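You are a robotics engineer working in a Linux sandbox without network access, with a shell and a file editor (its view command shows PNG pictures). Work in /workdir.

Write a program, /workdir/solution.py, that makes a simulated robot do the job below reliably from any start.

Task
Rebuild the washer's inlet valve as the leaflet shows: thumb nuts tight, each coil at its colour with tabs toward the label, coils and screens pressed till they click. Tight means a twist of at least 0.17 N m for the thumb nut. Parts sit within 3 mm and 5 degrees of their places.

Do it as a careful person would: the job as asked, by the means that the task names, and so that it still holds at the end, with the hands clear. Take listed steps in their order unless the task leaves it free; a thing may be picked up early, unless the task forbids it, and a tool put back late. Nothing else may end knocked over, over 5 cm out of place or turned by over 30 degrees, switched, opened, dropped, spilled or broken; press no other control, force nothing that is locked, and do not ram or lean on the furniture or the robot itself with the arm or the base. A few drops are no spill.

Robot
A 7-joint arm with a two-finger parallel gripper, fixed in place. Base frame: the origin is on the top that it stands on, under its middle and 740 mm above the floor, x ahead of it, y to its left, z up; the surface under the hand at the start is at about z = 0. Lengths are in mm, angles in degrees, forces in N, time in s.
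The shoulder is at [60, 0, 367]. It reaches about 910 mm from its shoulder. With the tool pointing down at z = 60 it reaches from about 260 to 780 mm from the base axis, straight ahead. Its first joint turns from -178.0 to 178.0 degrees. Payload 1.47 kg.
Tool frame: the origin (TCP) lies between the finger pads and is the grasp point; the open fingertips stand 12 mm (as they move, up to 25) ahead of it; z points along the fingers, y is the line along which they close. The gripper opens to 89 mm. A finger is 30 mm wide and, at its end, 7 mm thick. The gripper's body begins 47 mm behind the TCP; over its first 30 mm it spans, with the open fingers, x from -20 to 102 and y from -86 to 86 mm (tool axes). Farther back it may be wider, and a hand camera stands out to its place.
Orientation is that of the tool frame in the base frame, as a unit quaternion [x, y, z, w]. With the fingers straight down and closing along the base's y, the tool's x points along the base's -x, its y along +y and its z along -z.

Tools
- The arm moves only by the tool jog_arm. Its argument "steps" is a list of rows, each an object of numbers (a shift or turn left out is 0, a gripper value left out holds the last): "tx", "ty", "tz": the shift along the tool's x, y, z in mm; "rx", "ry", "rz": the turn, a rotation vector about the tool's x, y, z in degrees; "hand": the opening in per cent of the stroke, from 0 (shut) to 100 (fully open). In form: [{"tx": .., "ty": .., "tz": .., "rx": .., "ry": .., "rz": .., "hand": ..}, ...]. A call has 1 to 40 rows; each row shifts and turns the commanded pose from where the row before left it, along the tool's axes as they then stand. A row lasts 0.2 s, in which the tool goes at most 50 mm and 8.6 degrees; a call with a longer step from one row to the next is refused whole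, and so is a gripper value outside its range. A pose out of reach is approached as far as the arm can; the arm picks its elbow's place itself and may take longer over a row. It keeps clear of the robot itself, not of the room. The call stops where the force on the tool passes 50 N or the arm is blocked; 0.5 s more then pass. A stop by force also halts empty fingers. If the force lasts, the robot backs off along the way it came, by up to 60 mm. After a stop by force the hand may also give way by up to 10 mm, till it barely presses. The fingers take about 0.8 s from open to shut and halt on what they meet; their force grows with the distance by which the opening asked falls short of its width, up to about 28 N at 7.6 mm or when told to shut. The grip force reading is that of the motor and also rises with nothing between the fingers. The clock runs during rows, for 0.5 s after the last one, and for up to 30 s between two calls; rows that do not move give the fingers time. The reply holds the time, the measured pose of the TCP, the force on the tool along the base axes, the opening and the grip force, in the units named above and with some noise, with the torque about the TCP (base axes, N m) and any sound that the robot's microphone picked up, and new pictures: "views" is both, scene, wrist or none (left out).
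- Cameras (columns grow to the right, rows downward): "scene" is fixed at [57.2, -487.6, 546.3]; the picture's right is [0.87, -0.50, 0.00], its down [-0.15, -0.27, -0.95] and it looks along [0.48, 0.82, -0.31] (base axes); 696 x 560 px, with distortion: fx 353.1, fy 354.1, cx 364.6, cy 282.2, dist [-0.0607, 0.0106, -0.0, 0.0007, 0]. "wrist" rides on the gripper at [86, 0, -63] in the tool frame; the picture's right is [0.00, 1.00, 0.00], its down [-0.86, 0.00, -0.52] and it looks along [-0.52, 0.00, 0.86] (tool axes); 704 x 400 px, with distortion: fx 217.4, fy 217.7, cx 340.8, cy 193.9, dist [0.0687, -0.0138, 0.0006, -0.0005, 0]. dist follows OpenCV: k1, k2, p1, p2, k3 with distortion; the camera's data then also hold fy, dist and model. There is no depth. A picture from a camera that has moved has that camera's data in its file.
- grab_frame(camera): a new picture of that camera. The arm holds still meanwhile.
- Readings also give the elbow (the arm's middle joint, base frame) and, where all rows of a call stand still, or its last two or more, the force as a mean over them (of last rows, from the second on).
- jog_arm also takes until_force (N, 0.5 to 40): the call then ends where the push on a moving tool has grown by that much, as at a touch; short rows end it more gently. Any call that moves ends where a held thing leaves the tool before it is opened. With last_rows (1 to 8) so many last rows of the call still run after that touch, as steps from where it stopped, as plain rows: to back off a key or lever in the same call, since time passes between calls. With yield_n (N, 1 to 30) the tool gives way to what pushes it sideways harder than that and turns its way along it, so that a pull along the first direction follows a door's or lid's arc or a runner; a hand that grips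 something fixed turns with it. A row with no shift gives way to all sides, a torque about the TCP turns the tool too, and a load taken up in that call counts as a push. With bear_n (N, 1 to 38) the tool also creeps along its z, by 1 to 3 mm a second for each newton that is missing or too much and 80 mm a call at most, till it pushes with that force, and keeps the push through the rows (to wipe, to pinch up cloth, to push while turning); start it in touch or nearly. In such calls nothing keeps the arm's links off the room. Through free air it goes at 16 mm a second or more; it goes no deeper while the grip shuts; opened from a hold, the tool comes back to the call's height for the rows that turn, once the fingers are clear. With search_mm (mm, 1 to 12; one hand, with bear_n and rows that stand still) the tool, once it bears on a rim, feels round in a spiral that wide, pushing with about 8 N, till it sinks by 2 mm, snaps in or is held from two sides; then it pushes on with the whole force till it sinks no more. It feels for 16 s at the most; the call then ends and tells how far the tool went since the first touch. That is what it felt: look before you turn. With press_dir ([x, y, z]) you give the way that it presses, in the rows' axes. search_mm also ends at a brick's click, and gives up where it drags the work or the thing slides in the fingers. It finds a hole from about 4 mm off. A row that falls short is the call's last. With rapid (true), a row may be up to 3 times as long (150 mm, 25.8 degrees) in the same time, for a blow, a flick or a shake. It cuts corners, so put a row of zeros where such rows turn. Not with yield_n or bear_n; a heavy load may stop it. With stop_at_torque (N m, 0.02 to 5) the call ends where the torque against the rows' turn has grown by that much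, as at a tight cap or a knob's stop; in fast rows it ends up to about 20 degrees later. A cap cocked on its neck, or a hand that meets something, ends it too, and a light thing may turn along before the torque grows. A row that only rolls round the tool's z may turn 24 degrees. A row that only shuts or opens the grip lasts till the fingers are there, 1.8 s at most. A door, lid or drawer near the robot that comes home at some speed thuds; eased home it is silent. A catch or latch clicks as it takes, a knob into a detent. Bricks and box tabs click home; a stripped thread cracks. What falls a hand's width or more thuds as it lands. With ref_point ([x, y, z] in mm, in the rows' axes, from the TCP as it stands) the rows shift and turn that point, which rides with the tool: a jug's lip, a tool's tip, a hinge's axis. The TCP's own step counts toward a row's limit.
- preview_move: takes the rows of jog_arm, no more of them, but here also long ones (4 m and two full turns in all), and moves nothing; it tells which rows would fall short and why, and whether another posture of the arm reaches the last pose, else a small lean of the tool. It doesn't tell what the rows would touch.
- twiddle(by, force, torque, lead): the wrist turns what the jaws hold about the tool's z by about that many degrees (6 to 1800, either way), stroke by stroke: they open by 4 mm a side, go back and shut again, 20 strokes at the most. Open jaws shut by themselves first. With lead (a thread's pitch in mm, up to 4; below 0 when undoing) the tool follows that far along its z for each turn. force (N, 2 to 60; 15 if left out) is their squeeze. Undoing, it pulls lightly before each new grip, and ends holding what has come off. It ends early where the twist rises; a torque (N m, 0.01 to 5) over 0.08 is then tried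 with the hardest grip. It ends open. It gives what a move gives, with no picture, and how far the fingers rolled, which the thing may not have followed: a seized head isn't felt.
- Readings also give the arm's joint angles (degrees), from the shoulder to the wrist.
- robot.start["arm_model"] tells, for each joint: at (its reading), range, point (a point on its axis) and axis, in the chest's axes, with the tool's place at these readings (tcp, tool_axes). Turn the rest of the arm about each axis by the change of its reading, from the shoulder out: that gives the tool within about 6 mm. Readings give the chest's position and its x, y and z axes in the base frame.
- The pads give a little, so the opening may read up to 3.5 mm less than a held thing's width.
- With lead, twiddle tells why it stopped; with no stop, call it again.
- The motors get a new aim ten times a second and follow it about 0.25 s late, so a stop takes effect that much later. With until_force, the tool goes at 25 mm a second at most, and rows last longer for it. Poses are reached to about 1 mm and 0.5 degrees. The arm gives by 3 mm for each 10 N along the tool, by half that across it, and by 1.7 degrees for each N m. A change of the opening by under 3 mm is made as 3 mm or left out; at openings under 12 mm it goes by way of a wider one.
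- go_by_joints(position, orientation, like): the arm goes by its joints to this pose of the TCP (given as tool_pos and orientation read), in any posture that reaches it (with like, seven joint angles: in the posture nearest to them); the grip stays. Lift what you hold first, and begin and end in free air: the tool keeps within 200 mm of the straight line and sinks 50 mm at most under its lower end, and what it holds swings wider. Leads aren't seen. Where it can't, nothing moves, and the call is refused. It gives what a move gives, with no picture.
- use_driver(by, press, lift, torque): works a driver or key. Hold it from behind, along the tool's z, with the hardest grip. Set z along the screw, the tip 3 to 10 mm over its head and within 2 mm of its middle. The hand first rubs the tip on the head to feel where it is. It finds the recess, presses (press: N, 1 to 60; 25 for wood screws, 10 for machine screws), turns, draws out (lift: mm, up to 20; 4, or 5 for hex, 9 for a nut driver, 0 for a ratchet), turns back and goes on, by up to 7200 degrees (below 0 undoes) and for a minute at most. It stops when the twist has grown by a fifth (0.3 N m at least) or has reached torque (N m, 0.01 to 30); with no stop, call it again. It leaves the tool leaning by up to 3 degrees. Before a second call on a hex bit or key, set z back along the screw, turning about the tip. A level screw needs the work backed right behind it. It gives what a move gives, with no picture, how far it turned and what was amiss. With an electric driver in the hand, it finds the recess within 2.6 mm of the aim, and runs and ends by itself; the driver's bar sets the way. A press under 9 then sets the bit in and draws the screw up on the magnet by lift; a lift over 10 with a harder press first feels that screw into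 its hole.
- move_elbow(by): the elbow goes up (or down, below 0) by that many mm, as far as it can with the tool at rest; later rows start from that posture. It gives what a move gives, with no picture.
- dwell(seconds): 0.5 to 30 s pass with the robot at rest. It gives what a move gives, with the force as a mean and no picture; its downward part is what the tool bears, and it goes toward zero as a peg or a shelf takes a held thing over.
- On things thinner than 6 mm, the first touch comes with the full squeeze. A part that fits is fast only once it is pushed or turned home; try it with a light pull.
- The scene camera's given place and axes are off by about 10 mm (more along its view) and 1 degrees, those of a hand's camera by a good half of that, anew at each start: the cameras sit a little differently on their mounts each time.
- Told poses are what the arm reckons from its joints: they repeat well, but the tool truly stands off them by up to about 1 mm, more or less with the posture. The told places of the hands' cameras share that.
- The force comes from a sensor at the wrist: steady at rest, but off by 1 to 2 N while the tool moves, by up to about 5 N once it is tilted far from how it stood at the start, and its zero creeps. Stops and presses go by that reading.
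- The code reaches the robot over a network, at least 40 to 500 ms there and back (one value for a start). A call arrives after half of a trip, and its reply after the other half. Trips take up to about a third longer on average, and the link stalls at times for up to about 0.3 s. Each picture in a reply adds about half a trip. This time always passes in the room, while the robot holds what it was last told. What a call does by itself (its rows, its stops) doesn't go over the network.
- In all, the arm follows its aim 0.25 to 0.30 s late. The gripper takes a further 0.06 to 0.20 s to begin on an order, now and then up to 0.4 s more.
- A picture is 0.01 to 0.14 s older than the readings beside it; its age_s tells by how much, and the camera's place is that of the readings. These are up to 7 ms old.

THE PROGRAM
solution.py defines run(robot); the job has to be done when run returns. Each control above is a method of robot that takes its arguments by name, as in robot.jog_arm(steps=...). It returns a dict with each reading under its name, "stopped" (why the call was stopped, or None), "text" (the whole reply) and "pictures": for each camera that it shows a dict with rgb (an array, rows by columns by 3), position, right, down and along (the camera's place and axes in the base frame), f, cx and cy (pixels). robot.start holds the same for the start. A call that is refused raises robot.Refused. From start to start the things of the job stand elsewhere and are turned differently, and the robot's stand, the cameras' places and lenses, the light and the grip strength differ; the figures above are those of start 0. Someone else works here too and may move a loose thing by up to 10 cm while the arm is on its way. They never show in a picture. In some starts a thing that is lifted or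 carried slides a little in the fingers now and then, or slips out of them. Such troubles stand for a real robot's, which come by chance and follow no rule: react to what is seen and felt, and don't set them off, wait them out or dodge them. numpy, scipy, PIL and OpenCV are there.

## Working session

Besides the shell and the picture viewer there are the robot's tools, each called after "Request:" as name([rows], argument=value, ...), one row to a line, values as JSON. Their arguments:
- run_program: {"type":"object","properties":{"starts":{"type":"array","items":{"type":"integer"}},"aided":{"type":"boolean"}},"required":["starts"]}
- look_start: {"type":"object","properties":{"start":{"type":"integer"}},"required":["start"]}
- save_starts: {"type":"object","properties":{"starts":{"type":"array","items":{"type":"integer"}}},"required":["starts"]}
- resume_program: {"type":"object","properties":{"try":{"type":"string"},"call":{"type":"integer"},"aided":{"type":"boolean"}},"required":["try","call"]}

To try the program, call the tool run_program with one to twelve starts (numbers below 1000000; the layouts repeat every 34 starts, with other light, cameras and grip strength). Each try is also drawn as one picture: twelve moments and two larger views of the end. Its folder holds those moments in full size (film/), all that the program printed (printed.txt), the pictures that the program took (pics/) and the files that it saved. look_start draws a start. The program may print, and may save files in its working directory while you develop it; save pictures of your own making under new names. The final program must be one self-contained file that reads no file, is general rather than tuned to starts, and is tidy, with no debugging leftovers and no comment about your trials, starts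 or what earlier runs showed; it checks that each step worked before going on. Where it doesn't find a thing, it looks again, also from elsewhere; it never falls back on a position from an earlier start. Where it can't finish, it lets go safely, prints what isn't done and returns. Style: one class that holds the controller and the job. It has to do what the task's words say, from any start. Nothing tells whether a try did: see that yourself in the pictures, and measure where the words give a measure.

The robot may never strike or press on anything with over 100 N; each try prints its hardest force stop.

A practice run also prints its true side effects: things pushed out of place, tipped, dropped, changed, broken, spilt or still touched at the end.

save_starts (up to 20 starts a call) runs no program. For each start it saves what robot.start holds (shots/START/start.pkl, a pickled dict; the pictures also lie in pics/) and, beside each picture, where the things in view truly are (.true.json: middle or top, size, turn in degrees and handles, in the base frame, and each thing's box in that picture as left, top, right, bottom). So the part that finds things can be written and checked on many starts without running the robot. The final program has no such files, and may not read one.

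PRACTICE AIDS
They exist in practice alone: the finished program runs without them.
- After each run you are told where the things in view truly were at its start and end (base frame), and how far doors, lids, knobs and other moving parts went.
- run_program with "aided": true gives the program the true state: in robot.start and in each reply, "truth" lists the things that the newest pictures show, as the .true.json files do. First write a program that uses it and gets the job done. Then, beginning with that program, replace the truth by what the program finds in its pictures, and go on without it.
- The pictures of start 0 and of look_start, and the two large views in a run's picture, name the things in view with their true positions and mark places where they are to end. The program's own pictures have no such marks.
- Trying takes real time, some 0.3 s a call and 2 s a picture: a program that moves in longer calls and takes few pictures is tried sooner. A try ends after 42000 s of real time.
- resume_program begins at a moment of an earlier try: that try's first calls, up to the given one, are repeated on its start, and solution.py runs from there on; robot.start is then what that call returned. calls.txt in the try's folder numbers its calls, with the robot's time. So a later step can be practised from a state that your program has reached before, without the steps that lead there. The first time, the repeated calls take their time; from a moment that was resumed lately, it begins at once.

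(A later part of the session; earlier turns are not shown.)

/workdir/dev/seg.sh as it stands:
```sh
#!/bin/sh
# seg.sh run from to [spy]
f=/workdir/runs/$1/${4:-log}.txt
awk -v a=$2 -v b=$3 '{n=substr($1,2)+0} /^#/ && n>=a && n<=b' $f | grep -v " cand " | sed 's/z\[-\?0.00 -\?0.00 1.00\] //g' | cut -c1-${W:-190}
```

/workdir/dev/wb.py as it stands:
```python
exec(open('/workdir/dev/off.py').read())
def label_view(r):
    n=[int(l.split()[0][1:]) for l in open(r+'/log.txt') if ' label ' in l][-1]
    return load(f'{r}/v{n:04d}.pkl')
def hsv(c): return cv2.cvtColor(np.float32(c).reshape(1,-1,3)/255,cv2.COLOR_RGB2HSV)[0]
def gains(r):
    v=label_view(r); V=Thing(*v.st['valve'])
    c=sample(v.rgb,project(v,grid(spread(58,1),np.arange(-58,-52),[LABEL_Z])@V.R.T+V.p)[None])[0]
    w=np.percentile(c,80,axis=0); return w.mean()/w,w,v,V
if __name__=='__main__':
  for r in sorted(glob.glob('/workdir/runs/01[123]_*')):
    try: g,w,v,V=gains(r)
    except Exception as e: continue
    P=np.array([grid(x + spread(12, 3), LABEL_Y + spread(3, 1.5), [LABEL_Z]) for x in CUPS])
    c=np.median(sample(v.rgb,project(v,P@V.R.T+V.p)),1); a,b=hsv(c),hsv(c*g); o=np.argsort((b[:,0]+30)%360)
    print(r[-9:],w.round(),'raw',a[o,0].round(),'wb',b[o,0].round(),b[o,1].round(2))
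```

Request:
run_program(starts=[102,103,106,107,109,110,111,120], aided=true)

```text
start 102: the program ran to its end; ended at 1447 s after 601 calls; force stops 13, the hardest at 151 N; side effects: inlet valve leaflet is still touched; picture: runs/017_start102/film.png
truly, at the start (base frame, mm): inlet valve body middle [487.0, 269.0, 21.0], turned -173.0 degrees; diaphragm middle [193.0, 231.0, 2.0], turned -2.0 degrees; guide tube middle [195.0, 286.0, 16.0], turned -2.0 degrees; diaphragm middle [248.0, 229.0, 2.0], turned -2.0 degrees; guide tube middle [250.0, 284.0, 16.0], turned -2.0 degrees; diaphragm middle [303.0, 227.0, 2.0], turned -2.0 degrees; guide tube middle [304.0, 282.0, 16.0], turned -2.0 degrees; retainer plate middle [736.0, 323.0, 8.0], turned -2.0 degrees; thumb nut middle [699.0, 269.0, 4.0], turned -2.0 degrees; thumb nut middle [769.0, 267.0, 4.0], turned -2.0 degrees; red coil middle [797.0, 211.0, 14.0], turned -2.0 degrees; yellow coil middle [668.0, 215.0, 14.0], turned -2.0 degrees; blue coil middle [733.0, 213.0, 14.0], turned -2.0 degrees; inlet screen middle [221.0, 340.0, 7.0], turned -2.0 degrees; inlet screen middle [281.0, 338.0, 7.0], turned -2.0 degrees; coil tray middle [734.0, 268.0, -3.0], turned -2.0 degrees
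truly, at the end (base frame, mm): inlet valve body middle [487.0, 232.0, 21.0], turned -149.0 degrees; retainer plate middle [483.0, 236.0, 42.0], turned 31.0 degrees; thumb nut middle [553.0, 277.0, 48.0], turned 4.0 degrees; red coil middle [518.0, 257.0, 65.0], turned -149.0 degrees; yellow coil middle [484.0, 236.0, 65.0], turned -150.0 degrees; blue coil middle [752.0, 217.0, 9.0], turned 106.0 degrees; inlet screen middle [483.0, 175.0, 44.0], turned -13.0 degrees; inlet screen middle [538.0, 207.0, 44.0], turned -1.0 degrees; coil tray middle [734.0, 268.0, -3.0], turned -2.0 degrees
GAVE UP no blue coil is to be found

start 103: the program ran to its end; ended at 1177 s after 499 calls; force stops 0; side effects: none; picture: runs/017_start103/film.png
truly, at the start (base frame, mm): inlet valve body middle [419.0, 104.0, 30.0], turned -96.0 degrees; diaphragm middle [146.0, 115.0, 11.0], turned 0.0 degrees; guide tube middle [145.0, 170.0, 24.0], turned 0.0 degrees; diaphragm middle [201.0, 115.0, 11.0], turned 0.0 degrees; guide tube middle [200.0, 170.0, 24.0], turned 0.0 degrees; diaphragm middle [256.0, 116.0, 11.0], turned 0.0 degrees; guide tube middle [255.0, 171.0, 24.0], turned 0.0 degrees; retainer plate middle [687.0, 236.0, 16.0], turned 2.0 degrees; thumb nut middle [654.0, 180.0, 13.0], turned 2.0 degrees; thumb nut middle [724.0, 182.0, 13.0], turned 2.0 degrees; red coil middle [756.0, 129.0, 22.0], turned 2.0 degrees; yellow coil middle [626.0, 123.0, 22.0], turned 2.0 degrees; blue coil middle [691.0, 126.0, 22.0], turned 2.0 degrees; inlet screen middle [170.0, 225.0, 16.0], turned 0.0 degrees; inlet screen middle [230.0, 226.0, 16.0], turned 0.0 degrees; coil tray middle [689.0, 181.0, 6.0], turned 2.0 degrees
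truly, at the end (base frame, mm): inlet valve body middle [419.0, 104.0, 30.0], turned -96.0 degrees; guide tube middle [410.0, 64.0, 63.0], turned -5.0 degrees; guide tube middle [414.0, 104.0, 63.0], turned -36.0 degrees; guide tube middle [419.0, 144.0, 63.0], turned -6.0 degrees; retainer plate middle [414.0, 104.0, 50.0], turned 84.0 degrees; thumb nut middle [405.0, 24.0, 57.0], turned -18.0 degrees; thumb nut middle [422.0, 184.0, 57.0], turned 3.0 degrees; red coil middle [419.0, 144.0, 73.0], turned -96.0 degrees; yellow coil middle [414.0, 104.0, 73.0], turned -96.0 degrees; blue coil middle [410.0, 64.0, 73.0], turned -96.0 degrees; inlet screen middle [462.0, 67.0, 53.0], turned -5.0 degrees; inlet screen middle [469.0, 130.0, 53.0], turned -35.0 degrees; diaphragm tray middle [200.0, 171.0, 4.0], turned 0.0 degrees; coil tray middle [689.0, 181.0, 6.0], turned 2.0 degrees; small red t-shirt middle [572.0, 413.0, 30.0], its own corners (two of the hem, then the upper outer ends) [[560.0, 445.0, 8.0], [553.0, 419.0, 1.0], [486.0, 354.0, 0.0], [671.0, 441.0, 1.0]], the middle of its top edge [589.0, 369.0, 1.0], 22% lying open

start 106: the program ran to its end; ended at 1239 s after 484 calls; force stops 0; side effects: none; picture: runs/017_start106/film.png
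truly, at the start (base frame, mm): inlet valve body middle [461.0, 239.0, 25.0], turned 64.0 degrees; diaphragm middle [177.0, 198.0, 6.0], turned 5.0 degrees; guide tube middle [172.0, 253.0, 19.0], turned 5.0 degrees; diaphragm middle [232.0, 203.0, 6.0], turned 5.0 degrees; guide tube middle [227.0, 258.0, 19.0], turned 5.0 degrees; diaphragm middle [286.0, 208.0, 6.0], turned 5.0 degrees; guide tube middle [282.0, 263.0, 19.0], turned 5.0 degrees; retainer plate middle [705.0, 355.0, 11.0], turned 0.0 degrees; thumb nut middle [670.0, 300.0, 8.0], turned 0.0 degrees; thumb nut middle [740.0, 301.0, 8.0], turned 0.0 degrees; red coil middle [771.0, 246.0, 17.0], turned 0.0 degrees; yellow coil middle [641.0, 245.0, 17.0], turned 0.0 degrees; blue coil middle [706.0, 245.0, 17.0], turned 0.0 degrees; inlet screen middle [192.0, 310.0, 11.0], turned 5.0 degrees; inlet screen middle [252.0, 315.0, 11.0], turned 5.0 degrees
truly, at the end (base frame, mm): inlet valve body middle [461.0, 239.0, 25.0], turned 64.0 degrees; guide tube middle [483.0, 273.0, 58.0], turned -20.0 degrees; guide tube middle [465.0, 237.0, 58.0], turned -16.0 degrees; guide tube middle [448.0, 201.0, 58.0], turned -20.0 degrees; retainer plate middle [466.0, 237.0, 45.0], turned 64.0 degrees; thumb nut middle [500.0, 309.0, 52.0], turned -11.0 degrees; thumb nut middle [431.0, 165.0, 52.0], turned -21.0 degrees; red coil middle [448.0, 201.0, 68.0], turned 65.0 degrees; yellow coil middle [465.0, 237.0, 68.0], turned 65.0 degrees; blue coil middle [483.0, 273.0, 68.0], turned 64.0 degrees; inlet screen middle [432.0, 288.0, 48.0], turned 9.0 degrees; inlet screen middle [405.0, 230.0, 48.0], turned 10.0 degrees; coil tray middle [705.0, 300.0, 1.0], turned 0.0 degrees; small red t-shirt middle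 [578.0, 529.0, 25.0], its own corners (two of the hem, then the upper outer ends) [[564.0, 560.0, 3.0], [559.0, 533.0, -4.0], [497.0, 463.0, -5.0], [675.0, 565.0, -4.0]], the middle of its top edge [599.0, 487.0, -4.0], 22% lying open; diaphragm tray middle [227.0, 258.0, -1.0], turned 5.0 degrees; inlet valve leaflet middle [170.0, 490.0, 127.0], turned -2.0 degrees

start 107: the program ran to its end; ended at 1019 s after 463 calls; force stops 0; side effects: none; picture: runs/017_start107/film.png
truly, at the start (base frame, mm): inlet valve body middle [437.0, 294.0, 28.0], turned -94.0 degrees; diaphragm middle [166.0, 203.0, 9.0], turned 8.0 degrees; guide tube middle [158.0, 258.0, 22.0], turned 8.0 degrees; diaphragm middle [220.0, 210.0, 9.0], turned 8.0 degrees; guide tube middle [213.0, 265.0, 22.0], turned 8.0 degrees; diaphragm middle [275.0, 218.0, 9.0], turned 8.0 degrees; guide tube middle [268.0, 272.0, 22.0], turned 8.0 degrees; retainer plate middle [686.0, 384.0, 14.0], turned 8.0 degrees; thumb nut middle [659.0, 324.0, 11.0], turned 8.0 degrees; thumb nut middle [728.0, 334.0, 11.0], turned 8.0 degrees; red coil middle [765.0, 283.0, 20.0], turned 8.0 degrees; yellow coil middle [637.0, 266.0, 20.0], turned 8.0 degrees; blue coil middle [701.0, 274.0, 20.0], turned 8.0 degrees; inlet screen middle [176.0, 315.0, 14.0], turned 8.0 degrees; inlet screen middle [235.0, 323.0, 14.0], turned 8.0 degrees
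truly, at the end (base frame, mm): inlet valve body middle [437.0, 294.0, 28.0], turned -94.0 degrees; guide tube middle [429.0, 255.0, 61.0], turned -56.0 degrees; guide tube middle [432.0, 294.0, 61.0], turned 7.0 degrees; guide tube middle [435.0, 334.0, 61.0], turned 4.0 degrees; retainer plate middle [432.0, 295.0, 48.0], turned 86.0 degrees; thumb nut middle [426.0, 214.0, 55.0], turned 15.0 degrees; thumb nut middle [437.0, 374.0, 55.0], turned 10.0 degrees; red coil middle [435.0, 334.0, 71.0], turned -94.0 degrees; yellow coil middle [432.0, 294.0, 71.0], turned -94.0 degrees; blue coil middle [429.0, 255.0, 71.0], turned -93.0 degrees; inlet screen middle [481.0, 259.0, 51.0], turned -26.0 degrees; inlet screen middle [486.0, 323.0, 51.0], turned -25.0 degrees; diaphragm tray middle [213.0, 265.0, 2.0], turned 8.0 degrees; coil tray middle [694.0, 329.0, 4.0], turned 8.0 degrees; small red t-shirt middle [552.0, 551.0, 28.0], its own corners (two of the hem, then the upper outer ends) [[536.0, 581.0, 6.0], [533.0, 555.0, -2.0], [474.0, 482.0, -2.0], [647.0, 592.0, -1.0]], the middle of its top edge [574.0, 510.0, -1.0], 22% lying open

start 109: the program ran to its end; ended at 1117 s after 445 calls; force stops 0; side effects: none; picture: runs/017_start109/film.png
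truly, at the start (base frame, mm): inlet valve body middle [520.0, -145.0, 29.0], turned 15.0 degrees; diaphragm middle [769.0, -317.0, 10.0], turned 135.0 degrees; guide tube middle [730.0, -356.0, 23.0], turned 135.0 degrees; diaphragm middle [730.0, -278.0, 10.0], turned 135.0 degrees; guide tube middle [691.0, -317.0, 23.0], turned 135.0 degrees; diaphragm middle [691.0, -239.0, 10.0], turned 135.0 degrees; guide tube middle [653.0, -278.0, 23.0], turned 135.0 degrees; retainer plate middle [297.0, -14.0, 15.0], turned 132.0 degrees; thumb nut middle [361.0, -3.0, 12.0], turned 132.0 degrees; thumb nut middle [315.0, 49.0, 12.0], turned 132.0 degrees; red coil middle [336.0, 108.0, 21.0], turned 132.0 degrees; yellow coil middle [422.0, 11.0, 21.0], turned 132.0 degrees; blue coil middle [379.0, 59.0, 21.0], turned 132.0 degrees; inlet screen middle [674.0, -377.0, 15.0], turned 135.0 degrees; inlet screen middle [631.0, -335.0, 15.0], turned 135.0 degrees; coil tray middle [338.0, 23.0, 5.0], turned 132.0 degrees
truly, at the end (base frame, mm): inlet valve body middle [520.0, -145.0, 29.0], turned 15.0 degrees; guide tube middle [560.0, -140.0, 62.0], turned 150.0 degrees; guide tube middle [521.0, -150.0, 62.0], turned 151.0 degrees; guide tube middle [483.0, -160.0, 62.0], turned 155.0 degrees; retainer plate middle [522.0, -150.0, 49.0], turned -165.0 degrees; thumb nut middle [444.0, -170.0, 56.0], turned 93.0 degrees; thumb nut middle [599.0, -130.0, 56.0], turned 94.0 degrees; red coil middle [483.0, -160.0, 72.0], turned 14.0 degrees; yellow coil middle [521.0, -150.0, 72.0], turned 14.0 degrees; blue coil middle [560.0, -140.0, 72.0], turned 15.0 degrees; inlet screen middle [539.0, -92.0, 52.0], turned 150.0 degrees; inlet screen middle [477.0, -108.0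, 52.0], turned 150.0 degrees; diaphragm tray middle [692.0, -318.0, 3.0], turned 135.0 degrees; coil tray middle [338.0, 23.0, 5.0], turned 132.0 degrees; small red t-shirt middle [258.0, -223.0, 29.0], its own corners (two of the hem, then the upper outer ends) [[244.0, -253.0, 7.0], [267.0, -240.0, -1.0], [360.0, -242.0, -1.0], [168.0, -172.0, 0.0]], the middle of its top edge [277.0, -180.0, 0.0], 22% lying open; inlet valve leaflet middle [521.0, -505.0, 131.0], turned 132.0 degrees

start 110: the program ran to its end; ended at 1054 s after 449 calls; force stops 0; side effects: none; picture: runs/017_start110/film.png
truly, at the start (base frame, mm): inlet valve body middle [562.0, 81.0, 21.0], turned 42.0 degrees; diaphragm middle [806.0, -74.0, 2.0], turned 149.0 degrees; guide tube middle [778.0, -122.0, 16.0], turned 149.0 degrees; diaphragm middle [759.0, -46.0, 2.0], turned 149.0 degrees; guide tube middle [731.0, -93.0, 16.0], turned 149.0 degrees; diaphragm middle [712.0, -18.0, 2.0], turned 149.0 degrees; guide tube middle [683.0, -65.0, 16.0], turned 149.0 degrees; retainer plate middle [279.0, 101.0, 8.0], turned 146.0 degrees; thumb nut middle [339.0, 128.0, 4.0], turned 146.0 degrees; thumb nut middle [280.0, 167.0, 4.0], turned 146.0 degrees; red coil middle [286.0, 229.0, 14.0], turned 146.0 degrees; yellow coil middle [394.0, 157.0, 14.0], turned 146.0 degrees; blue coil middle [340.0, 193.0, 14.0], turned 146.0 degrees; inlet screen middle [728.0, -156.0, 7.0], turned 149.0 degrees; inlet screen middle [677.0, -125.0, 7.0], turned 149.0 degrees; coil tray middle [310.0, 147.0, -3.0], turned 146.0 degrees
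truly, at the end (base frame, mm): inlet valve body middle [561.0, 81.0, 21.0], turned 42.0 degrees; guide tube middle [595.0, 105.0, 55.0], turned -168.0 degrees; guide tube middle [565.0, 77.0, 55.0], turned 161.0 degrees; guide tube middle [536.0, 51.0, 55.0], turned 168.0 degrees; retainer plate middle [566.0, 77.0, 42.0], turned -138.0 degrees; thumb nut middle [505.0, 24.0, 48.0], turned 104.0 degrees; thumb nut middle [624.0, 131.0, 48.0], turned 113.0 degrees; red coil middle [536.0, 51.0, 65.0], turned 42.0 degrees; yellow coil middle [565.0, 77.0, 65.0], turned 43.0 degrees; blue coil middle [595.0, 105.0, 65.0], turned 42.0 degrees; inlet screen middle [554.0, 137.0, 44.0], turned -139.0 degrees; inlet screen middle [506.0, 94.0, 44.0], turned 161.0 degrees; diaphragm tray middle [731.0, -93.0, -5.0], turned 149.0 degrees; coil tray middle [310.0, 147.0, -3.0], turned 146.0 degrees; small red t-shirt middle [287.0, -106.0, 21.0], its own corners (two of the hem, then the upper outer ends) [[281.0, -140.0, -1.0], [300.0, -121.0, -8.0], [391.0, -101.0, -8.0], [188.0, -78.0, -8.0]], the middle of its top edge [295.0, -60.0, -8.0], 22% lying open; inlet valve leaflet middle [631.0, -295.0, 123.0], turned 149.0 degrees

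start 111: the program ran to its end; ended at 1154 s after 454 calls; force stops 2, the hardest at 567 N; side effects: inlet valve leaflet is still touched; picture: runs/017_start111/film.png
truly, at the start (base frame, mm): inlet valve body middle [526.0, 147.0, 22.0], turned -27.0 degrees; diaphragm middle [232.0, 184.0, 3.0], turned -14.0 degrees; guide tube middle [246.0, 238.0, 16.0], turned -14.0 degrees; diaphragm middle [285.0, 171.0, 3.0], turned -14.0 degrees; guide tube middle [299.0, 224.0, 16.0], turned -14.0 degrees; diaphragm middle [339.0, 157.0, 3.0], turned -14.0 degrees; guide tube middle [352.0, 210.0, 16.0], turned -14.0 degrees; retainer plate middle [782.0, 157.0, 8.0], turned -14.0 degrees; thumb nut middle [735.0, 113.0, 5.0], turned -14.0 degrees; thumb nut middle [803.0, 95.0, 5.0], turned -14.0 degrees; red coil middle [818.0, 35.0, 14.0], turned -14.0 degrees; yellow coil middle [692.0, 67.0, 14.0], turned -14.0 degrees; blue coil middle [755.0, 51.0, 14.0], turned -14.0 degrees; inlet screen middle [284.0, 285.0, 8.0], turned -14.0 degrees; inlet screen middle [342.0, 270.0, 8.0], turned -14.0 degrees; diaphragm tray middle [299.0, 224.0, -4.0], turned -14.0 degrees
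truly, at the end (base frame, mm): inlet valve body middle [526.0, 147.0, 22.0], turned -27.0 degrees; guide tube middle [524.0, 143.0, 55.0], turned -73.0 degrees; guide tube middle [559.0, 125.0, 55.0], turned -40.0 degrees; retainer plate middle [523.0, 144.0, 42.0], turned -27.0 degrees; thumb nut middle [595.0, 106.0, 49.0], turned -27.0 degrees; thumb nut middle [452.0, 179.0, 49.0], turned -36.0 degrees; red coil middle [488.0, 161.0, 65.0], turned -28.0 degrees; yellow coil middle [692.0, 67.0, 14.0], turned -14.0 degrees; blue coil middle [755.0, 51.0, 14.0], turned -14.0 degrees; inlet screen middle [576.0, 174.0, 45.0], turned -41.0 degrees; coil tray middle [769.0, 104.0, -2.0], turned -14.0 degrees
GAVE UP no yellow coil is to be found

start 120: the program ran to its end; ended at 1091 s after 455 calls; force stops 0; side effects: none; picture: runs/017_start120/film.png
truly, at the start (base frame, mm): inlet valve body middle [436.0, 254.0, 21.0], turned 77.0 degrees; diaphragm middle [158.0, 121.0, 2.0], turned 14.0 degrees; guide tube middle [144.0, 175.0, 16.0], turned 14.0 degrees; diaphragm middle [211.0, 135.0, 2.0], turned 14.0 degrees; guide tube middle [198.0, 188.0, 16.0], turned 14.0 degrees; diaphragm middle [264.0, 148.0, 2.0], turned 14.0 degrees; guide tube middle [251.0, 202.0, 16.0], turned 14.0 degrees; retainer plate middle [654.0, 360.0, 8.0], turned 14.0 degrees; thumb nut middle [634.0, 298.0, 4.0], turned 14.0 degrees; thumb nut middle [702.0, 316.0, 4.0], turned 14.0 degrees; red coil middle [744.0, 270.0, 14.0], turned 14.0 degrees; yellow coil middle [618.0, 238.0, 14.0], turned 14.0 degrees; blue coil middle [681.0, 254.0, 14.0], turned 14.0 degrees; inlet screen middle [155.0, 234.0, 7.0], turned 14.0 degrees; inlet screen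 middle [213.0, 249.0, 7.0], turned 14.0 degrees; inlet valve leaflet middle [87.0, 448.0, 123.0], turned 13.0 degrees
truly, at the end (base frame, mm): inlet valve body middle [435.0, 253.0, 21.0], turned 77.0 degrees; guide tube middle [449.0, 291.0, 55.0], turned 32.0 degrees; guide tube middle [441.0, 252.0, 55.0], turned 34.0 degrees; guide tube middle [432.0, 213.0, 55.0], turned 4.0 degrees; retainer plate middle [441.0, 251.0, 42.0], turned 77.0 degrees; thumb nut middle [458.0, 330.0, 48.0], turned 15.0 degrees; thumb nut middle [423.0, 174.0, 48.0], turned 11.0 degrees; red coil middle [432.0, 213.0, 65.0], turned 78.0 degrees; yellow coil middle [441.0, 252.0, 65.0], turned 78.0 degrees; blue coil middle [449.0, 291.0, 65.0], turned 77.0 degrees; inlet screen middle [396.0, 295.0, 44.0], turned 2.0 degrees; inlet screen middle [383.0, 232.0, 44.0], turned 1.0 degrees; small red t-shirt middle [501.0, 512.0, 21.0], its own corners (two of the hem, then the upper outer ends) [[482.0, 540.0, -1.0], [482.0, 513.0, -8.0], [432.0, 434.0, -8.0], [591.0, 562.0, -8.0]], the middle of its top edge [528.0, 473.0, -8.0], 22% lying open; coil tray middle [668.0, 307.0, -3.0], turned 14.0 degrees; diaphragm tray middle [198.0, 188.0, -5.0], turned 14.0 degrees; inlet valve leaflet middle [87.0, 448.0, 123.0], turned 13.0 degrees
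```

```bash
cd /workdir/runs && for s in 102 103 106 107 109 110 111 120; do echo "== $s"; grep -E "TROUBLE|SLID|set down|tall|GAVE" 017_start$s/log.txt | cut -c1-150 | head -14; done; grep -n -E "passed|blocked|50 N|stop" 017_start111/spy.txt | cut -c1-420 | head; echo;  grep -n -E "passed|blocked|50 N" 017_start102/spy.txt | cut -c1-360 | head -5
```

```text
== 102
#27 tall 4 2254
#50 tall 4 2248
#403 TROUBLE the red coil doesn't click
#409 set down <red coil [798.58 210.09 -3.84] t0 yaw-2.1>
#428 TROUBLE the red coil isn't in the fingers
#460 TROUBLE the red coil doesn't click
#466 set down <red coil [798.58 210.09 -3.84] t0 yaw-2.1>
#545 TROUBLE the blue coil isn't in the fingers
#601 GAVE UP no blue coil is to be found
== 103
#27 tall 4 2479
#50 tall 4 2488
#114 TROUBLE the hand can't get at the diaphragm
#303 TROUBLE the thumb nut isn't in the fingers
#321 TROUBLE the thumb nut isn't in the fingers
== 106
#27 tall 4 1761
#50 tall 4 1808
#389 SLID
== 107
#27 tall 4 1304
#50 tall 4 1550
#424 SLID
== 109
#27 tall 4 2655
#50 tall 4 2751
== 110
#27 tall 4 2200
#50 tall 4 2270
== 111
#27 tall 4 1723
#50 tall 4 1579
#454 GAVE UP no yellow coil is to be found
== 120
#27 tall 4 2336
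#50 tall 4 2350
#445 SLID
72:#72 128.2 jog_arm until_force=3 n=10 tz=7.0 -> [339.5, 157.3, 25.4] F[0.0, -0.3, 0.6] T[0.03, 0.01, 0.01] w17.3 g0.1 stopped in row 8: force 
82:#82 143.9 jog_arm until_force=4 n=15 tx=0.02 ty=-0.08 tz=21.1 -> [489.3, 160.4, 63.6] F[0.1, -0.1, -0.1] T[0.01, 0.03, 0.01] w11.5 g22.9 stopped in row 13: force 
99:#99 164.5 jog_arm until_force=3 n=10 tz=7.0 -> [287.1, 171.3, 25.5] F[0.0, 0.1, 0.1] T[-0.02, 0.0, 0.01] w17.3 g0.0 stopped in row 7: force 
109:#109 180.6 jog_arm until_force=4 n=15 tx=0.04 ty=0.01 tz=21.1 -> [525.3, 142.0, 63.3] F[-0.2, 0.1, 0.5] T[-0.02, -0.04, 0.02] w11.2 g22.6 stopped in row 13: force 
126:#126 201.9 jog_arm until_force=3 n=10 tz=7.0 -> [233.9, 185.0, 25.2] F[-0.2, -0.4, -0.1] T[0.04, -0.01, 0.01] w17.6 g0.0 stopped in row 7: force 
136:#136 218.3 jog_arm until_force=4 n=15 tx=0.04 ty=0.02 tz=21.1 -> [561.1, 123.9, 63.7] F[-0.5, -0.1, 0.2] T[0.01, -0.06, 0.01] w11.5 g20.6 stopped in row 13: force 
160:#160 252.3 jog_arm until_force=4 n=16 tx=-0.1 ty=0.01 tz=23.1 -> [489.7, 160.6, 84.7] F[0.1, 0.1, -0.5] T[-0.01, 0.01, 0.01] w10.8 g24.2 stopped in row 11: force 
161:#161 260.1 jog_arm bear_n=6 search_mm=3 press_dir=[-0.0017090104829303834, -0.002252695689195956, 0.99999600231466] n=3 -> [488.0, 159.0, 77.7] F[-1.2, -0.1, 1.6] T[-0.03, 0.07, 0.0] w10.8 g24.7 stopped in row 3: it sank and bears again, or is held from two sides; the commanded pose is now the measured one {'the tool went since the first touch': [-1.7, -2.0, 0.5]}
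185:#185 295.1 jog_arm until_force=4 n=16 tx=-0.04 ty=-0.02 tz=23.1 -> [524.9, 142.0, 77.9] F[-0.3, -0.1, 0.2] T[0.02, -0.02, 0.01] w10.8 g23.4 stopped in row 16: force 
219:#219 372.1 jog_arm until_force=4 n=16 tx=0.03 ty=-0.09 tz=23.1 -> [560.1, 123.6, 85.5] F[0.0, 0.0, -0.3] T[0.01, 0.0, 0.01] w10.8 g23.3 stopped in row 10: force 

577:#577 1398.4 jog_arm n=8 tz=146.23 -> [238.5, 626.1, 261.9] F[-2.6, -0.3, 2.2] T[-0.2, -0.36, -0.12] w88.1 g0.0 stopped in row 8: the force on the tool passed its limit at 52 N (the readings are from after the stop); the commanded pose is now the measured one {'stops so far': '1, the hardest at 52 N'}
578:#578 1399.8 go_by_joints p=[219.86 619.65 215.03] -> [241.7, 626.4, 261.2] F[-2.9, 1.7, 2.2] T[-0.24, -0.3, -0.07] w88.1 g0.0 the force on the tool passed its limit at 52 N (the readings are from after the stop); the commanded pose is now the measured one {'stops so far': '2, the hardest at 52 N'} J[76.4, 32.9, -2.2, 84.7, -2.3, 54.5, 2.2]
580:#580 1402.3 go_by_joints p=[71.73 295.14 180.70] -> [107.3, 423.3, 262.2] F[-2.0, 0.2, 0.3] T[-0.16, -0.33, -0.12] w88.8 g0.1 the force on the tool passed its limit at 71 N (the readings are from after the stop); the commanded pose is now the measured one {'stops so far': '3, the hardest at 71 N'} J[77.7, -9.8, 6.0, 141.9, 1.1, 37.7, -26.9]
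581:#581 1403.5 go_by_joints p=[47.15 331.11 140.70] -> [86.9, 415.7, 249.1] F[-4.5, -0.2, 8.3] T[-0.19, -0.49, -0.13] w84.9 g0.0 the force on the tool passed its limit at 81 N (the readings are from after the stop); the commanded pose is now the measured one {'stops so far': '4, the hardest at 81 N'} J[78.1, -8.3, 9.7, 141.7, -4.4, 39.8, -24.3]
582:#582 1404.9 go_by_joints p=[89.39 303.33 143.22] -> [94.1, 404.6, 244.5] F[-5.0, -2.5, 11.7] T[-0.15, -0.57, -0.13] w83.3 g0.1 the force on the tool passed its limit at 61 N (the readings are from after the stop); the commanded pose is now the measured one {'stops so far': '5, the hardest at 81 N'} J[77.1, -11.9, 9.4, 147.6, -3.0, 33.5, -15.3]
```

View /workdir/runs/017_start111/film.png

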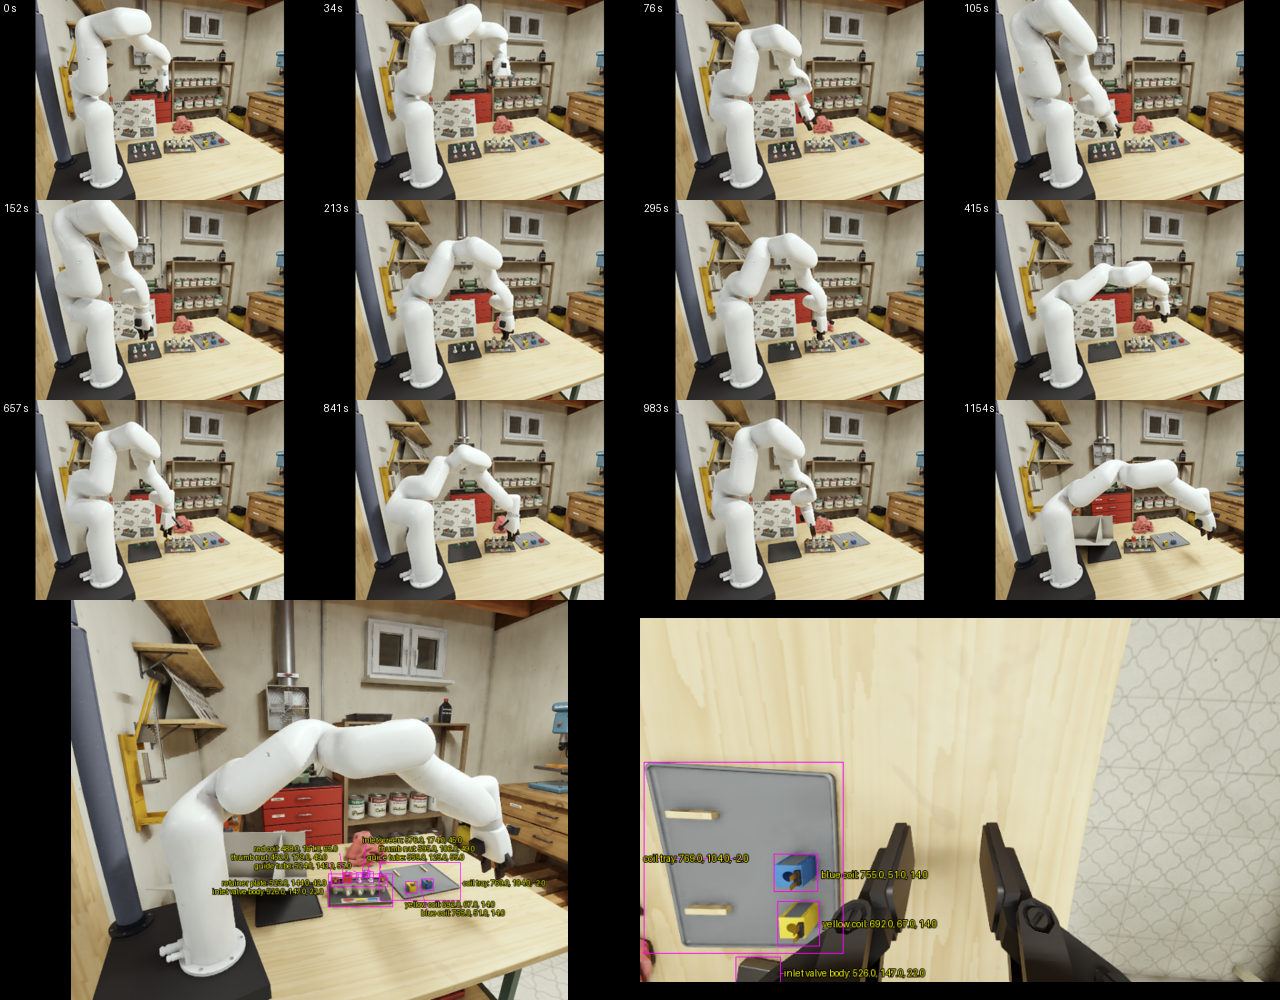

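```bash
cd /workdir/runs && grep -E "label|coil" 017_start111/log.txt | cut -c1-220 | head -40; cd ../dev; W=260 ./seg.sh 017_start111 408 454 spy | sed 's/T\[[^]]*\] w[0-9.]* g[0-9.]*//' | grep -v views
```

```text
#54 label [213.60 215.78 204.88] {'red': array([1., 0., 0.]), 'yellow': array([0., 1., 0.]), 'blue': array([0., 0., 1.])}
#228    cand 0.66 <blue coil [755.62 50.45 -2.73] t0 yaw-15.8>
#228    cand 0.66 <red coil [818.05 34.02 -2.73] t0 yaw-13.6>
#291    cand 0.59 <blue coil [755.25 50.50 -2.73] t0 yaw-14.6>
#291    cand 0.59 <red coil [818.48 33.94 -2.73] t0 yaw-16.5>
#381 ===== red coil -40.00 77.69
#388 sight 0.61 <red coil [818.59 33.53 -2.73] t0 yaw-13.9>
#390 sighted <red coil [818.89 33.47 -1.49] t0 yaw-14.7>
#390       TRUE red coil [818.0, 35.0, 14.0] y-14.0 t0 [-4.0, 32.0]
#392 sighted <red coil [818.73 33.51 -2.11] t0 yaw-14.9>
#392       TRUE red coil [818.0, 35.0, 14.0] y-14.0 t0 [-4.0, 32.0]
#399       TRUE red coil [488.0, 162.0, 117.0] y-28.0 t0 [99.0, 135.0]
#401       TRUE red coil [488.0, 161.0, 103.0] y-28.0 t0 [85.0, 121.0]
#409 seat red coil 0.61 (1.00, 0.65) 2.02 1.24
#409       TRUE red coil [488.0, 161.0, 65.0] y-28.0 t0 [47.0, 83.0]
#409 ===== yellow coil 0.00 79.15
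#418    cand 0.62 <blue coil [755.29 50.20 -2.73] t0 yaw-14.6>
#434    cand 0.55 <blue coil [756.05 49.67 -2.73] t0 yaw-16.2>
#454 GAVE UP no yellow coil is to be found
#408 1000.5 jog_arm until_force=7 n=6 tz=-30.0 -> [476.2, 166.9, 112.2] F[0.1, -0.4, -0.7]   
#410 1002.5 jog_arm n=2 tz=-30.1 -> [469.1, 170.2, 142.1] F[0.0, -0.3, -0.6]   
#411 1007.0 go_by_joints p=[519.38 157.32 344.36] -> [519.5, 157.9, 344.5] F[0.2, -0.6, -0.4]    J[5.1, 4.1, 4.4, 110.8, 22.9, 69.7, -106.4]
#413 1014.0 go_by_joints p=[529.92 126.92 344.36] -> [529.7, 127.7, 344.8] F[-0.2, -0.1, -0.2]    J[20.4, 4.5, 4.6, 110.3, -23.5, 70.3, 107.0]
#415 1020.3 go_by_joints p=[539.85 147.39 344.36] -> [540.1, 147.4, 344.4] F[0.0, -0.3, -0.2]    J[18.4, -8.4, -1.3, 131.0, -0.5, 35.4, 0.3]
#417 1024.8 go_by_joints p=[734.28 140.45 147.39] -> [734.4, 139.9, 146.6] F[-0.4, -0.2, -0.3]    J[11.6, 43.3, 0.1, 92.4, -0.2, 24.6, 0.0]
#419 1033.3 go_by_joints p=[675.45 288.32 147.39] -> [675.1, 288.3, 147.0] F[-0.1, -0.5, -0.5]    J[21.5, 44.0, 1.2, 88.7, 22.7, 34.5, -60.6]
#421 1044.0 go_by_joints p=[554.66 361.51 144.82] -> [554.2, 361.1, 144.7] F[0.2, -0.3, -0.4]    J[36.9, 37.3, 0.1, 96.8, -5.1, 42.0, 42.5]
#423 1051.2 jog_arm n=3 tz=-87.79 -> [546.6, 361.2, 232.4] F[0.1, -0.2, -0.3]   
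#424 1053.5 go_by_joints p=[338.94 269.32 232.27] -> [338.5, 269.3, 232.5] F[0.2, -0.2, -0.3]    J[42.4, -17.7, 1.9, 160.1, 1.0, 17.5, -0.4]
#425 1055.1 jog_arm n=5 tz=90.33 -> [362.0, 290.9, 147.2] F[-0.4, -0.1, -0.2]   
#427 1063.2 go_by_joints p=[300.64 132.42 147.39] -> [299.8, 132.1, 147.4] F[0.0, -0.1, -0.2]    J[31.3, -19.6, -1.1, 175.3, 55.4, 15.0, -92.7]
#429 1073.1 go_by_joints p=[361.67 -6.01 147.39] -> [361.8, -6.4, 147.5] F[0.0, -0.1, 0.0]    J[-4.6, -13.1, 1.9, 169.5, -57.1, 14.6, 94.3]
#431 1081.2 go_by_joints p=[514.38 -75.68 147.39] -> [514.5, -75.6, 147.3] F[-0.2, 0.0, -0.2]    J[-11.4, 11.2, 1.4, 147.5, -3.2, 1.3, 2.7]
#433 1089.1 go_by_joints p=[671.74 -19.64 147.39] -> [672.1, -19.5, 146.9] F[-0.1, -0.6, -0.1]    J[-4.0, 33.1, -0.1, 107.4, 30.3, 27.6, -68.2]
#435 1099.4 go_by_joints p=[776.29 407.83 223.20] -> [776.6, 406.5, 223.1] F[-0.1, -0.1, -0.3]    J[30.0, 64.6, -1.1, 45.8, 1.0, 39.9, -0.4]
#437 1109.5 go_by_joints p=[524.06 531.64 147.39] -> [523.0, 532.0, 147.0] F[-0.1, -0.2, -0.6]    J[46.4, 49.1, -0.4, 79.6, 22.4, 38.6, -59.1]
#439 1115.4 jog_arm n=4 tz=-90.33 -> [523.7, 500.6, 232.9] F[-0.1, -0.2, -0.2]   
#440 1117.9 go_by_joints p=[206.47 343.62 232.27] -> [217.0, 352.0, 256.4] F[-0.7, -2.4, -4.6]  the force on the tool passed its limit at 68 N (the readings are from after the stop); the commanded pose is now the measured one {'s
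#441 1120.3 go_by_joints p=[246.07 427.71 225.87] -> [238.2, 420.9, 232.9] F[-0.3, 0.1, 0.4]  the force on the tool passed its limit at 567 N (the readings are from after the stop); the commanded pose is now the measured one {'st
#442 1121.9 go_by_joints p=[209.81 409.37 223.20] -> [212.4, 415.4, 238.9] F[1.8, -9.1, 32.4]   {'stops so far': '2, the hardest at 567 N'} J[66.1, -6.9, 6.9, 147.2, -44.4, 24.2, 85.2]
#443 1124.8 go_by_joints p=[243.31 429.81 225.87] -> [243.4, 430.2, 225.8] F[0.0, -0.3, -0.3]   {'stops so far': '2, the hardest at 567 N'} J[67.4, -1.3, -0.6, 144.9, -0.6, 16.4, 0.8]
#445 1130.5 go_by_joints p=[192.28 161.37 142.27] -> [192.4, 161.1, 142.7] F[-0.2, 0.8, 2.5]   {'stops so far': '2, the hardest at 567 N'} J[46.4, -23.3, 0.5, 173.6, 8.8, 38.3, 24.3]
#446 1131.4 jog_arm n=1 tz=10.58 -> [190.5, 159.9, 132.7] F[0.1, -1.0, 3.1]   {'stops so far': '2, the hardest at 567 N'}
#448 1137.1 jog_arm n=1 tz=-10.58 -> [192.9, 161.6, 143.0] F[0.7, 1.2, 1.8]   {'stops so far': '2, the hardest at 567 N'}
#449 1139.5 go_by_joints p=[271.78 -139.06 144.82] -> [271.8, -138.8, 144.7] F[-0.1, 0.1, -0.5]   {'stops so far': '2, the hardest at 567 N'} J[-33.5, -21.7, -1.0, 175.4, 7.9, 22.7, -43.8]
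#451 1146.5 go_by_joints p=[521.34 -247.92 147.39] -> [521.5, -248.4, 147.5] F[-0.2, -0.1, -0.6]   {'stops so far': '2, the hardest at 567 N'} J[-26.3, 20.6, -0.6, 127.4, -39.2, 21.2, 77.6]
#453 1153.0 go_by_joints p=[797.27 -138.32 147.39] -> [797.6, -138.3, 147.3] F[-0.2, -0.2, -0.3]   {'stops so far': '2, the hardest at 567 N'} J[-10.6, 55.3, 0.0, 70.5, -0.5, 34.0, 0.6]
```

```bash
cd /workdir/dev; W=200 ./seg.sh 017_start102 380 470 | grep -v TRUE | grep -v sighted | head -70; cat show.py cands.py
```

```text
#383 sight 0.63 <red coil [798.52 210.05 -4.30] t0 yaw-2.0>
#394 held (0.58, [-0.55 0.01 -0.00], [-0.02 -0.04 -0.00]) (0.59, [-1.32 0.07 0.66], [-0.02 -0.30 0.00]) 0.51
#394 valve 0.77 [0.25 -0.09 -0.00] -0.09
#396 held (0.57, [-0.02 -0.10 -0.00], [-0.03 -0.02 -0.01]) (0.59, [-0.97 -0.04 1.00], [-0.02 -0.08 -0.00]) 0.55
#396 valve 0.76 [0.22 0.05 -0.00] 0.30
#398 lower 4 [-0.17 0.20 1.96] (-3.70, 1.30, -0.10) None
#398 height 1.96
#399 lower 20 [0.03 0.50 1.86] (-3.90, 0.40, 1.50) None
#400 lower 30 [1.13 1.10 -0.04] (-1.80, 1.30, -1.50) None
#401 lower 38 [1.93 0.90 -1.64] (-11.90, -3.30, 27.20) None
#402 lower 40 [2.43 1.00 -2.14] (-12.90, -3.90, 29.00) None
#403 TROUBLE the red coil doesn't click
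#404 ===== red coil -40.00 60.00
#409 set down <red coil [798.58 210.09 -3.84] t0 yaw-2.1>
#415 grip [793.39 211.29 31.41] -180.97 [0.31 -0.01 -0.95]
#421 sight 0.64 <red coil [801.16 210.44 -4.30] t0 yaw-1.8>
#428 TROUBLE the red coil isn't in the fingers
#429 ===== red coil -40.00 67.24
#434 grip [786.79 210.38 31.23] -173.45 [0.26 0.03 -0.97]
#440 sight 0.65 <red coil [793.63 211.00 -4.30] t0 yaw6.0>
#451 held (0.54, [-0.37 -0.04 -0.01], [-0.00 -0.07 -0.01]) (0.55, [-1.19 0.01 0.63], [-0.02 -0.54 0.00]) 0.52
#451 valve 0.73 [-0.20 0.21 -0.00] -0.10
#453 held (0.52, [-0.32 -0.04 -0.01], [-0.01 -0.07 -0.01]) (0.54, [-1.17 0.03 0.69], [-0.02 -0.49 0.00]) 0.50
#453 valve 0.73 [-0.06 0.04 -0.00] 0.03
#455 lower 4 [-0.19 -0.16 2.08] (-2.80, 1.20, -0.60) None
#455 height 2.08
#456 lower 20 [0.01 0.24 1.98] (-3.80, 0.40, 1.30) None
#457 lower 30 [2.01 1.24 -2.42] (-10.50, -3.90, 22.70) None
#458 lower 38 [2.41 1.44 -2.92] (-12.10, -4.50, 27.80) None
#459 lower 40 [3.31 1.24 -6.32] (-9.10, -2.90, 21.50) None
#460 TROUBLE the red coil doesn't click
#461 ===== red coil -40.00 74.68
#466 set down <red coil [798.58 210.09 -3.84] t0 yaw-2.1>
exec(open('/workdir/dev/off.py').read())
# show.py out run:call[,call..] ...   (centre crop around the TCP)
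out=sys.argv[1]; ims=[]; half=int(os.environ.get('H',70)); sc=int(os.environ.get('S',3))
for a in sys.argv[2:]:
    r,cs=a.split(':')
    for c in cs.split(','):
        v=load(f'/workdir/runs/{r}/v{int(c):04d}.pkl')
        if half:
            u=project(v,(v.tp+v.tR[:,2]*float(os.environ.get('D',30)))[None])[0]
            im=draw(v,[],sc,np.r_[u-half,u+half]).copy()
        else: im=draw(v,[],sc).copy()
        cv2.putText(im,f'{r[-3:]}:{c}',(4,14),0,.5,(0,255,255),1); ims.append(im)
tile(ims,int(os.environ.get('C',3)),out)
__name__='x'
exec(open('/workdir/dev/wb.py').read())
from multiprocessing import Pool
def work(r):
    g=gains(r)[0]; res=[]
    ns=sorted({int(l.split()[0][1:]) for l in open(r+'/log.txt') if ' cand ' in l})
    for n in ns[:7]:
        v=load(f'{r}/v{n:04d}.pkl',g=g); V=Thing(*v.st['valve']); asm=[V]+[placed(Thing(*t),V.p,V.R) for t in v.st['fitted']]
        rng=(V.p[2]-v.p[2])/v.R[2,2]; c=v.p+v.R[:,2]*rng
        if rng>400: continue
        T=[Thing(t['name'].replace('inlet screen','screen'),np.r_[t['centre'][:2],V.p[2]+5],turn(Z*t['yaw'])) for t in v.rep['truth'] if t['name'].replace('inlet screen','screen') in HANDLING and t['foot_top_z'][0]<V.p[2]+20]
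        for k in HANDLING:
            F=detect(v,k,np.r_[c[:2],V.p[2]+HANDLING[k].tray_z],170,asm)
            for t in T:
                if t.kind==k and norm(t.p-c)<170 and in_full_view(v,t,asm):
                    near=[(s,p) for s,p in F if norm((p.p-t.p)[:2])<6]; w=HANDLING[k].ways
                    ok=[s for s,p in near if not w or abs(wrap(w*turn_of(p.R@t.R.T)[2]))<15]; bad=[s for s,p in near if s not in ok]
                    res.append((k,'T',max(ok,default=0),r[-3:],n)); 
                    if w: res.append((k,'Y',max(bad,default=0)-max(ok,default=0),r[-3:],n))
            for s,p in F:
                if not overlap(p,V) and not any(t.kind==k and norm((p.p-t.p)[:2])<6 for t in T): res.append((k,'O' if any(overlap(p,t) for t in T) else 'F',s,r[-3:],n))
    return res
R=sum(Pool(2).map(work,sorted(glob.glob('/workdir/runs/01[23]_*'))),[]) if 0 else sum(map(work,sorted(glob.glob('/workdir/runs/01[23]_*'))),[])
for k in HANDLING:
    print(k)
    for c in 'TYOF':
        x=sorted([(round(float(a[2]),2),a[3]+':%d'%a[4]) for a in R if a[:2]==(k,c)],reverse=c!='T')
        if x: print('  ',c,len(x),' '.join('%.2f@%s'%y for y in x[:5]))
```

```bash
cd /workdir/dev; W=200 ./seg.sh 017_start102 470 560 | grep -v "sighted" | cut -c1-170| head -60; W=220 ./seg.sh 017_start102 540 546 spy;  W=220 ./seg.sh 017_start102 424 428 spy; W=220 ./seg.sh 017_start103 299 303 spy;  W=220 ./seg.sh 017_start103 317 321 spy
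```

```text
#472 grip [792.52 210.39 31.41] -181.21 [0.31 -0.01 -0.95]
#478 sight 0.62 <red coil [800.64 210.07 -4.30] t0 yaw-1.8>
#480       TRUE red coil [799.0, 211.0, 14.0] y-2.0 t0 [-4.0, 32.0]
#482       TRUE red coil [799.0, 211.0, 14.0] y-2.0 t0 [-4.0, 32.0]
#489 held (0.50, [-0.42 -0.03 -0.00], [-0.02 -0.01 0.01]) (0.51, [-1.30 0.01 0.78], [-0.03 -0.21 0.01]) 0.44
#489       TRUE red coil [526.0, 279.0, 117.0] y-173.0 t0 [99.0, 135.0]
#489 valve 0.75 [0.44 -0.25 -0.00] -0.03
#491 held (0.43, [-0.46 0.07 -0.00], [-0.01 -0.03 -0.00]) (0.46, [-1.22 0.12 0.66], [-0.01 -0.42 0.01]) 0.40
#491       TRUE red coil [526.0, 279.0, 103.0] y-173.0 t0 [85.0, 121.0]
#491 valve 0.76 [0.15 0.30 -0.00] 0.08
#493 lower 4 [0.33 0.70 28.81] (-1.90, 1.50, -0.30) None
#493 height 28.81
#494 search
#494 height 2.11
#495 lower 20 [-0.47 -0.10 2.21] (-3.20, 0.90, 1.30) None
#496 lower 30 [1.23 1.40 -2.49] (-11.10, -4.40, 24.80) None
#497 lower 38 [1.83 1.10 -6.99] (-8.90, -3.40, 21.80) snap
#501 seat red coil 0.44 (1.00, 1.00) 1.25 0.98
#501       TRUE red coil [526.0, 280.0, 65.0] y-172.0 t0 [47.0, 83.0]
#501 ===== yellow coil 0.00 82.13
#501 grip [668.06 215.26 29.54] -181.95 [0.00 0.00 -1.00]
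#508 sight 0.76 <yellow coil [668.25 214.74 -4.30] t0 yaw-2.3>
#510       TRUE yellow coil [668.0, 215.0, 14.0] y-2.0 t0 [-4.0, 32.0]
#512       TRUE yellow coil [668.0, 215.0, 14.0] y-2.0 t0 [-4.0, 32.0]
#519 held (0.68, [0.19 -0.08 -0.00], [-0.03 0.00 0.01]) (0.67, [-0.59 -0.08 0.75], [-0.02 -0.66 0.00]) 0.70
#519       TRUE yellow coil [487.0, 274.0, 117.0] y-172.0 t0 [99.0, 135.0]
#519 valve 0.74 [-0.37 -0.11 -0.00] 0.06
#521 held (0.66, [0.22 -0.01 0.00], [-0.03 -0.03 0.01]) (0.64, [-0.99 -0.05 1.05], [-0.02 -0.82 0.00]) 0.65
#521       TRUE yellow coil [487.0, 274.0, 103.0] y-172.0 t0 [85.0, 121.0]
#521 valve 0.71 [-0.04 0.05 -0.00] -0.12
#523 lower 4 [0.00 0.06 1.83] (-2.40, 1.10, -0.80) None
#523 height 1.83
#524 lower 20 [0.00 0.76 1.73] (-3.20, 0.50, 1.10) None
#525 lower 30 [0.40 0.66 1.23] (-3.50, 0.50, 2.30) None
#526 lower 38 [2.40 0.96 -4.47] (-12.00, -5.90, 28.60) snap
#530 seat yellow coil 0.73 (0.82, 0.90) 0.87 0.99
#530       TRUE yellow coil [486.0, 275.0, 65.0] y-173.0 t0 [47.0, 83.0]
#530 ===== blue coil 40.00 83.61
#530 grip [733.21 212.78 29.54] -181.96 [0.00 0.00 -1.00]
#537 sight 0.66 <blue coil [733.31 212.27 -4.30] t0 yaw-1.4>
#539       TRUE blue coil [733.0, 213.0, 14.0] y-2.0 t0 [-4.0, 32.0]
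#541       TRUE blue coil [733.0, 213.0, 14.0] y-2.0 t0 [-4.0, 32.0]
#545 TROUBLE the blue coil isn't in the fingers
#546 ===== blue coil 40.00 84.29
#540 1277.4 jog_arm until_force=5 n=4 tx=-0.25 ty=-0.11 tz=18.39 rz=0.51 -> [733.0, 212.3, 29.6] F[-1.2, 1.3, -1.2] T[-0.17, -0.19, 0.0] w43.7 g0.0  
#541 1278.3 jog_arm views=wrist n=1 -> [732.8, 212.3, 29.7] F[-1.1, 1.4, -1.2] T[-0.19, -0.18, 0.0] w43.7 g0.1  
#542 1279.5 jog_arm until_force=5 n=1 tx=0.07 ty=-0.01 tz=0.03 rz=0.17 -> [732.8, 212.3, 29.6] F[-1.2, 1.2, -1.1] T[-0.17, -0.2, 0.0] w43.7 g0.1  
#543 1280.9 jog_arm n=1 hand=21 -> [732.8, 212.3, 29.6] F[-1.2, 1.4, -1.0] T[-0.18, -0.19, 0.0] w28.1 g25.0  
#544 1283.1 jog_arm until_force=7 n=7 tz=-34.0 -> [732.6, 212.0, 63.5] F[-0.9, 1.2, -2.0] T[-0.17, -0.15, -0.01] w28.1 g25.3  
#545 1284.5 jog_arm n=3 tz=-77.57 -> [731.9, 211.7, 139.6] F[-1.3, 1.0, -1.6] T[-0.13, -0.2, -0.01] w18.4 g0.0 stopped in row 3: the held thing left the tool; the commanded pose is now the measured one 
#546 1285.5 jog_arm views=wrist n=1 -> [731.7, 211.3, 139.8] F[-1.4, 1.3, -1.3] T[-0.18, -0.22, -0.01] w18.4 g0.0  
#424 1055.0 jog_arm until_force=5 n=4 tx=0.04 ty=-0.09 tz=18.26 rx=-0.16 rz=0.5 -> [793.4, 211.0, 31.0] F[-0.9, 1.7, -1.2] T[-0.24, -0.18, -0.07] w44.4 g0.0  
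#425 1056.0 jog_arm views=wrist n=1 -> [793.5, 211.0, 31.2] F[-0.9, 1.5, -1.2] T[-0.21, -0.19, -0.06] w44.4 g0.1  
#426 1057.2 jog_arm until_force=5 n=1 tx=0.23 ty=-0.03 tz=-0.35 rx=-0.04 rz=0.12 -> [793.5, 211.0, 31.2] F[-0.9, 1.8, -1.0] T[-0.24, -0.18, -0.07] w44.4 g0.1  
#427 1058.6 jog_arm n=1 hand=21 -> [793.4, 210.9, 32.3] F[-0.8, 1.8, -0.9] T[-0.24, -0.22, -0.06] w28.1 g23.5  
#428 1061.0 jog_arm until_force=7 n=7 tz=-34.0 -> [783.2, 211.0, 64.2] F[-0.9, 1.5, -1.3] T[-0.21, -0.18, -0.07] w19.1 g0.1 stopped in row 7: the held thing left the tool; the commanded pose is now the measured one 
#299 693.1 jog_arm views=wrist n=1 -> [618.1, 126.3, 55.3] F[-0.2, 0.0, 0.1] T[-0.02, 0.01, 0.0] w39.2 g0.1  
#300 694.9 jog_arm until_force=5 n=4 tx=1.89 ty=0.89 tz=14.9 -> [620.6, 125.8, 40.1] F[-0.2, 0.0, -0.2] T[-0.03, -0.01, 0.0] w39.2 g0.2  
#301 695.9 jog_arm views=wrist n=1 -> [620.6, 125.8, 40.3] F[-0.2, 0.0, -0.1] T[-0.02, -0.02, 0.0] w39.2 g0.0  
#302 697.2 jog_arm until_force=5 n=1 tx=2.15 ty=0.2 tz=-3.77 -> [622.5, 126.8, 44.5] F[0.0, -0.2, -0.1] T[0.01, 0.01, 0.0] w39.2 g0.2  
#303 698.6 jog_arm n=1 hand=16 -> [622.5, 126.7, 44.5] F[0.2, -0.1, 0.2] T[-0.02, 0.01, 0.0] w28.1 g28.1  
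#317 725.3 jog_arm views=wrist n=1 -> [654.5, 180.2, 55.6] F[-0.1, 0.0, -0.2] T[-0.02, -0.01, 0.01] w38.4 g0.0  
#318 727.1 jog_arm until_force=5 n=4 tz=18.0 -> [655.2, 180.5, 37.8] F[0.1, -0.1, 0.0] T[-0.01, 0.02, 0.01] w38.4 g0.0  
#319 728.1 jog_arm views=wrist n=1 -> [654.8, 180.4, 37.7] F[-0.1, 0.0, 0.0] T[-0.02, 0.0, 0.01] w38.4 g0.1  
#320 729.3 jog_arm until_force=5 n=1 tx=-0.02 ty=0.02 -> [654.9, 180.4, 37.7] F[0.0, -0.1, 0.0] T[0.0, 0.01, 0.0] w38.4 g0.1  
#321 730.7 jog_arm n=1 hand=16 -> [654.9, 180.4, 37.7] F[0.1, 0.0, 0.0] T[-0.01, 0.02, 0.0] w13.6 g0.1  
```

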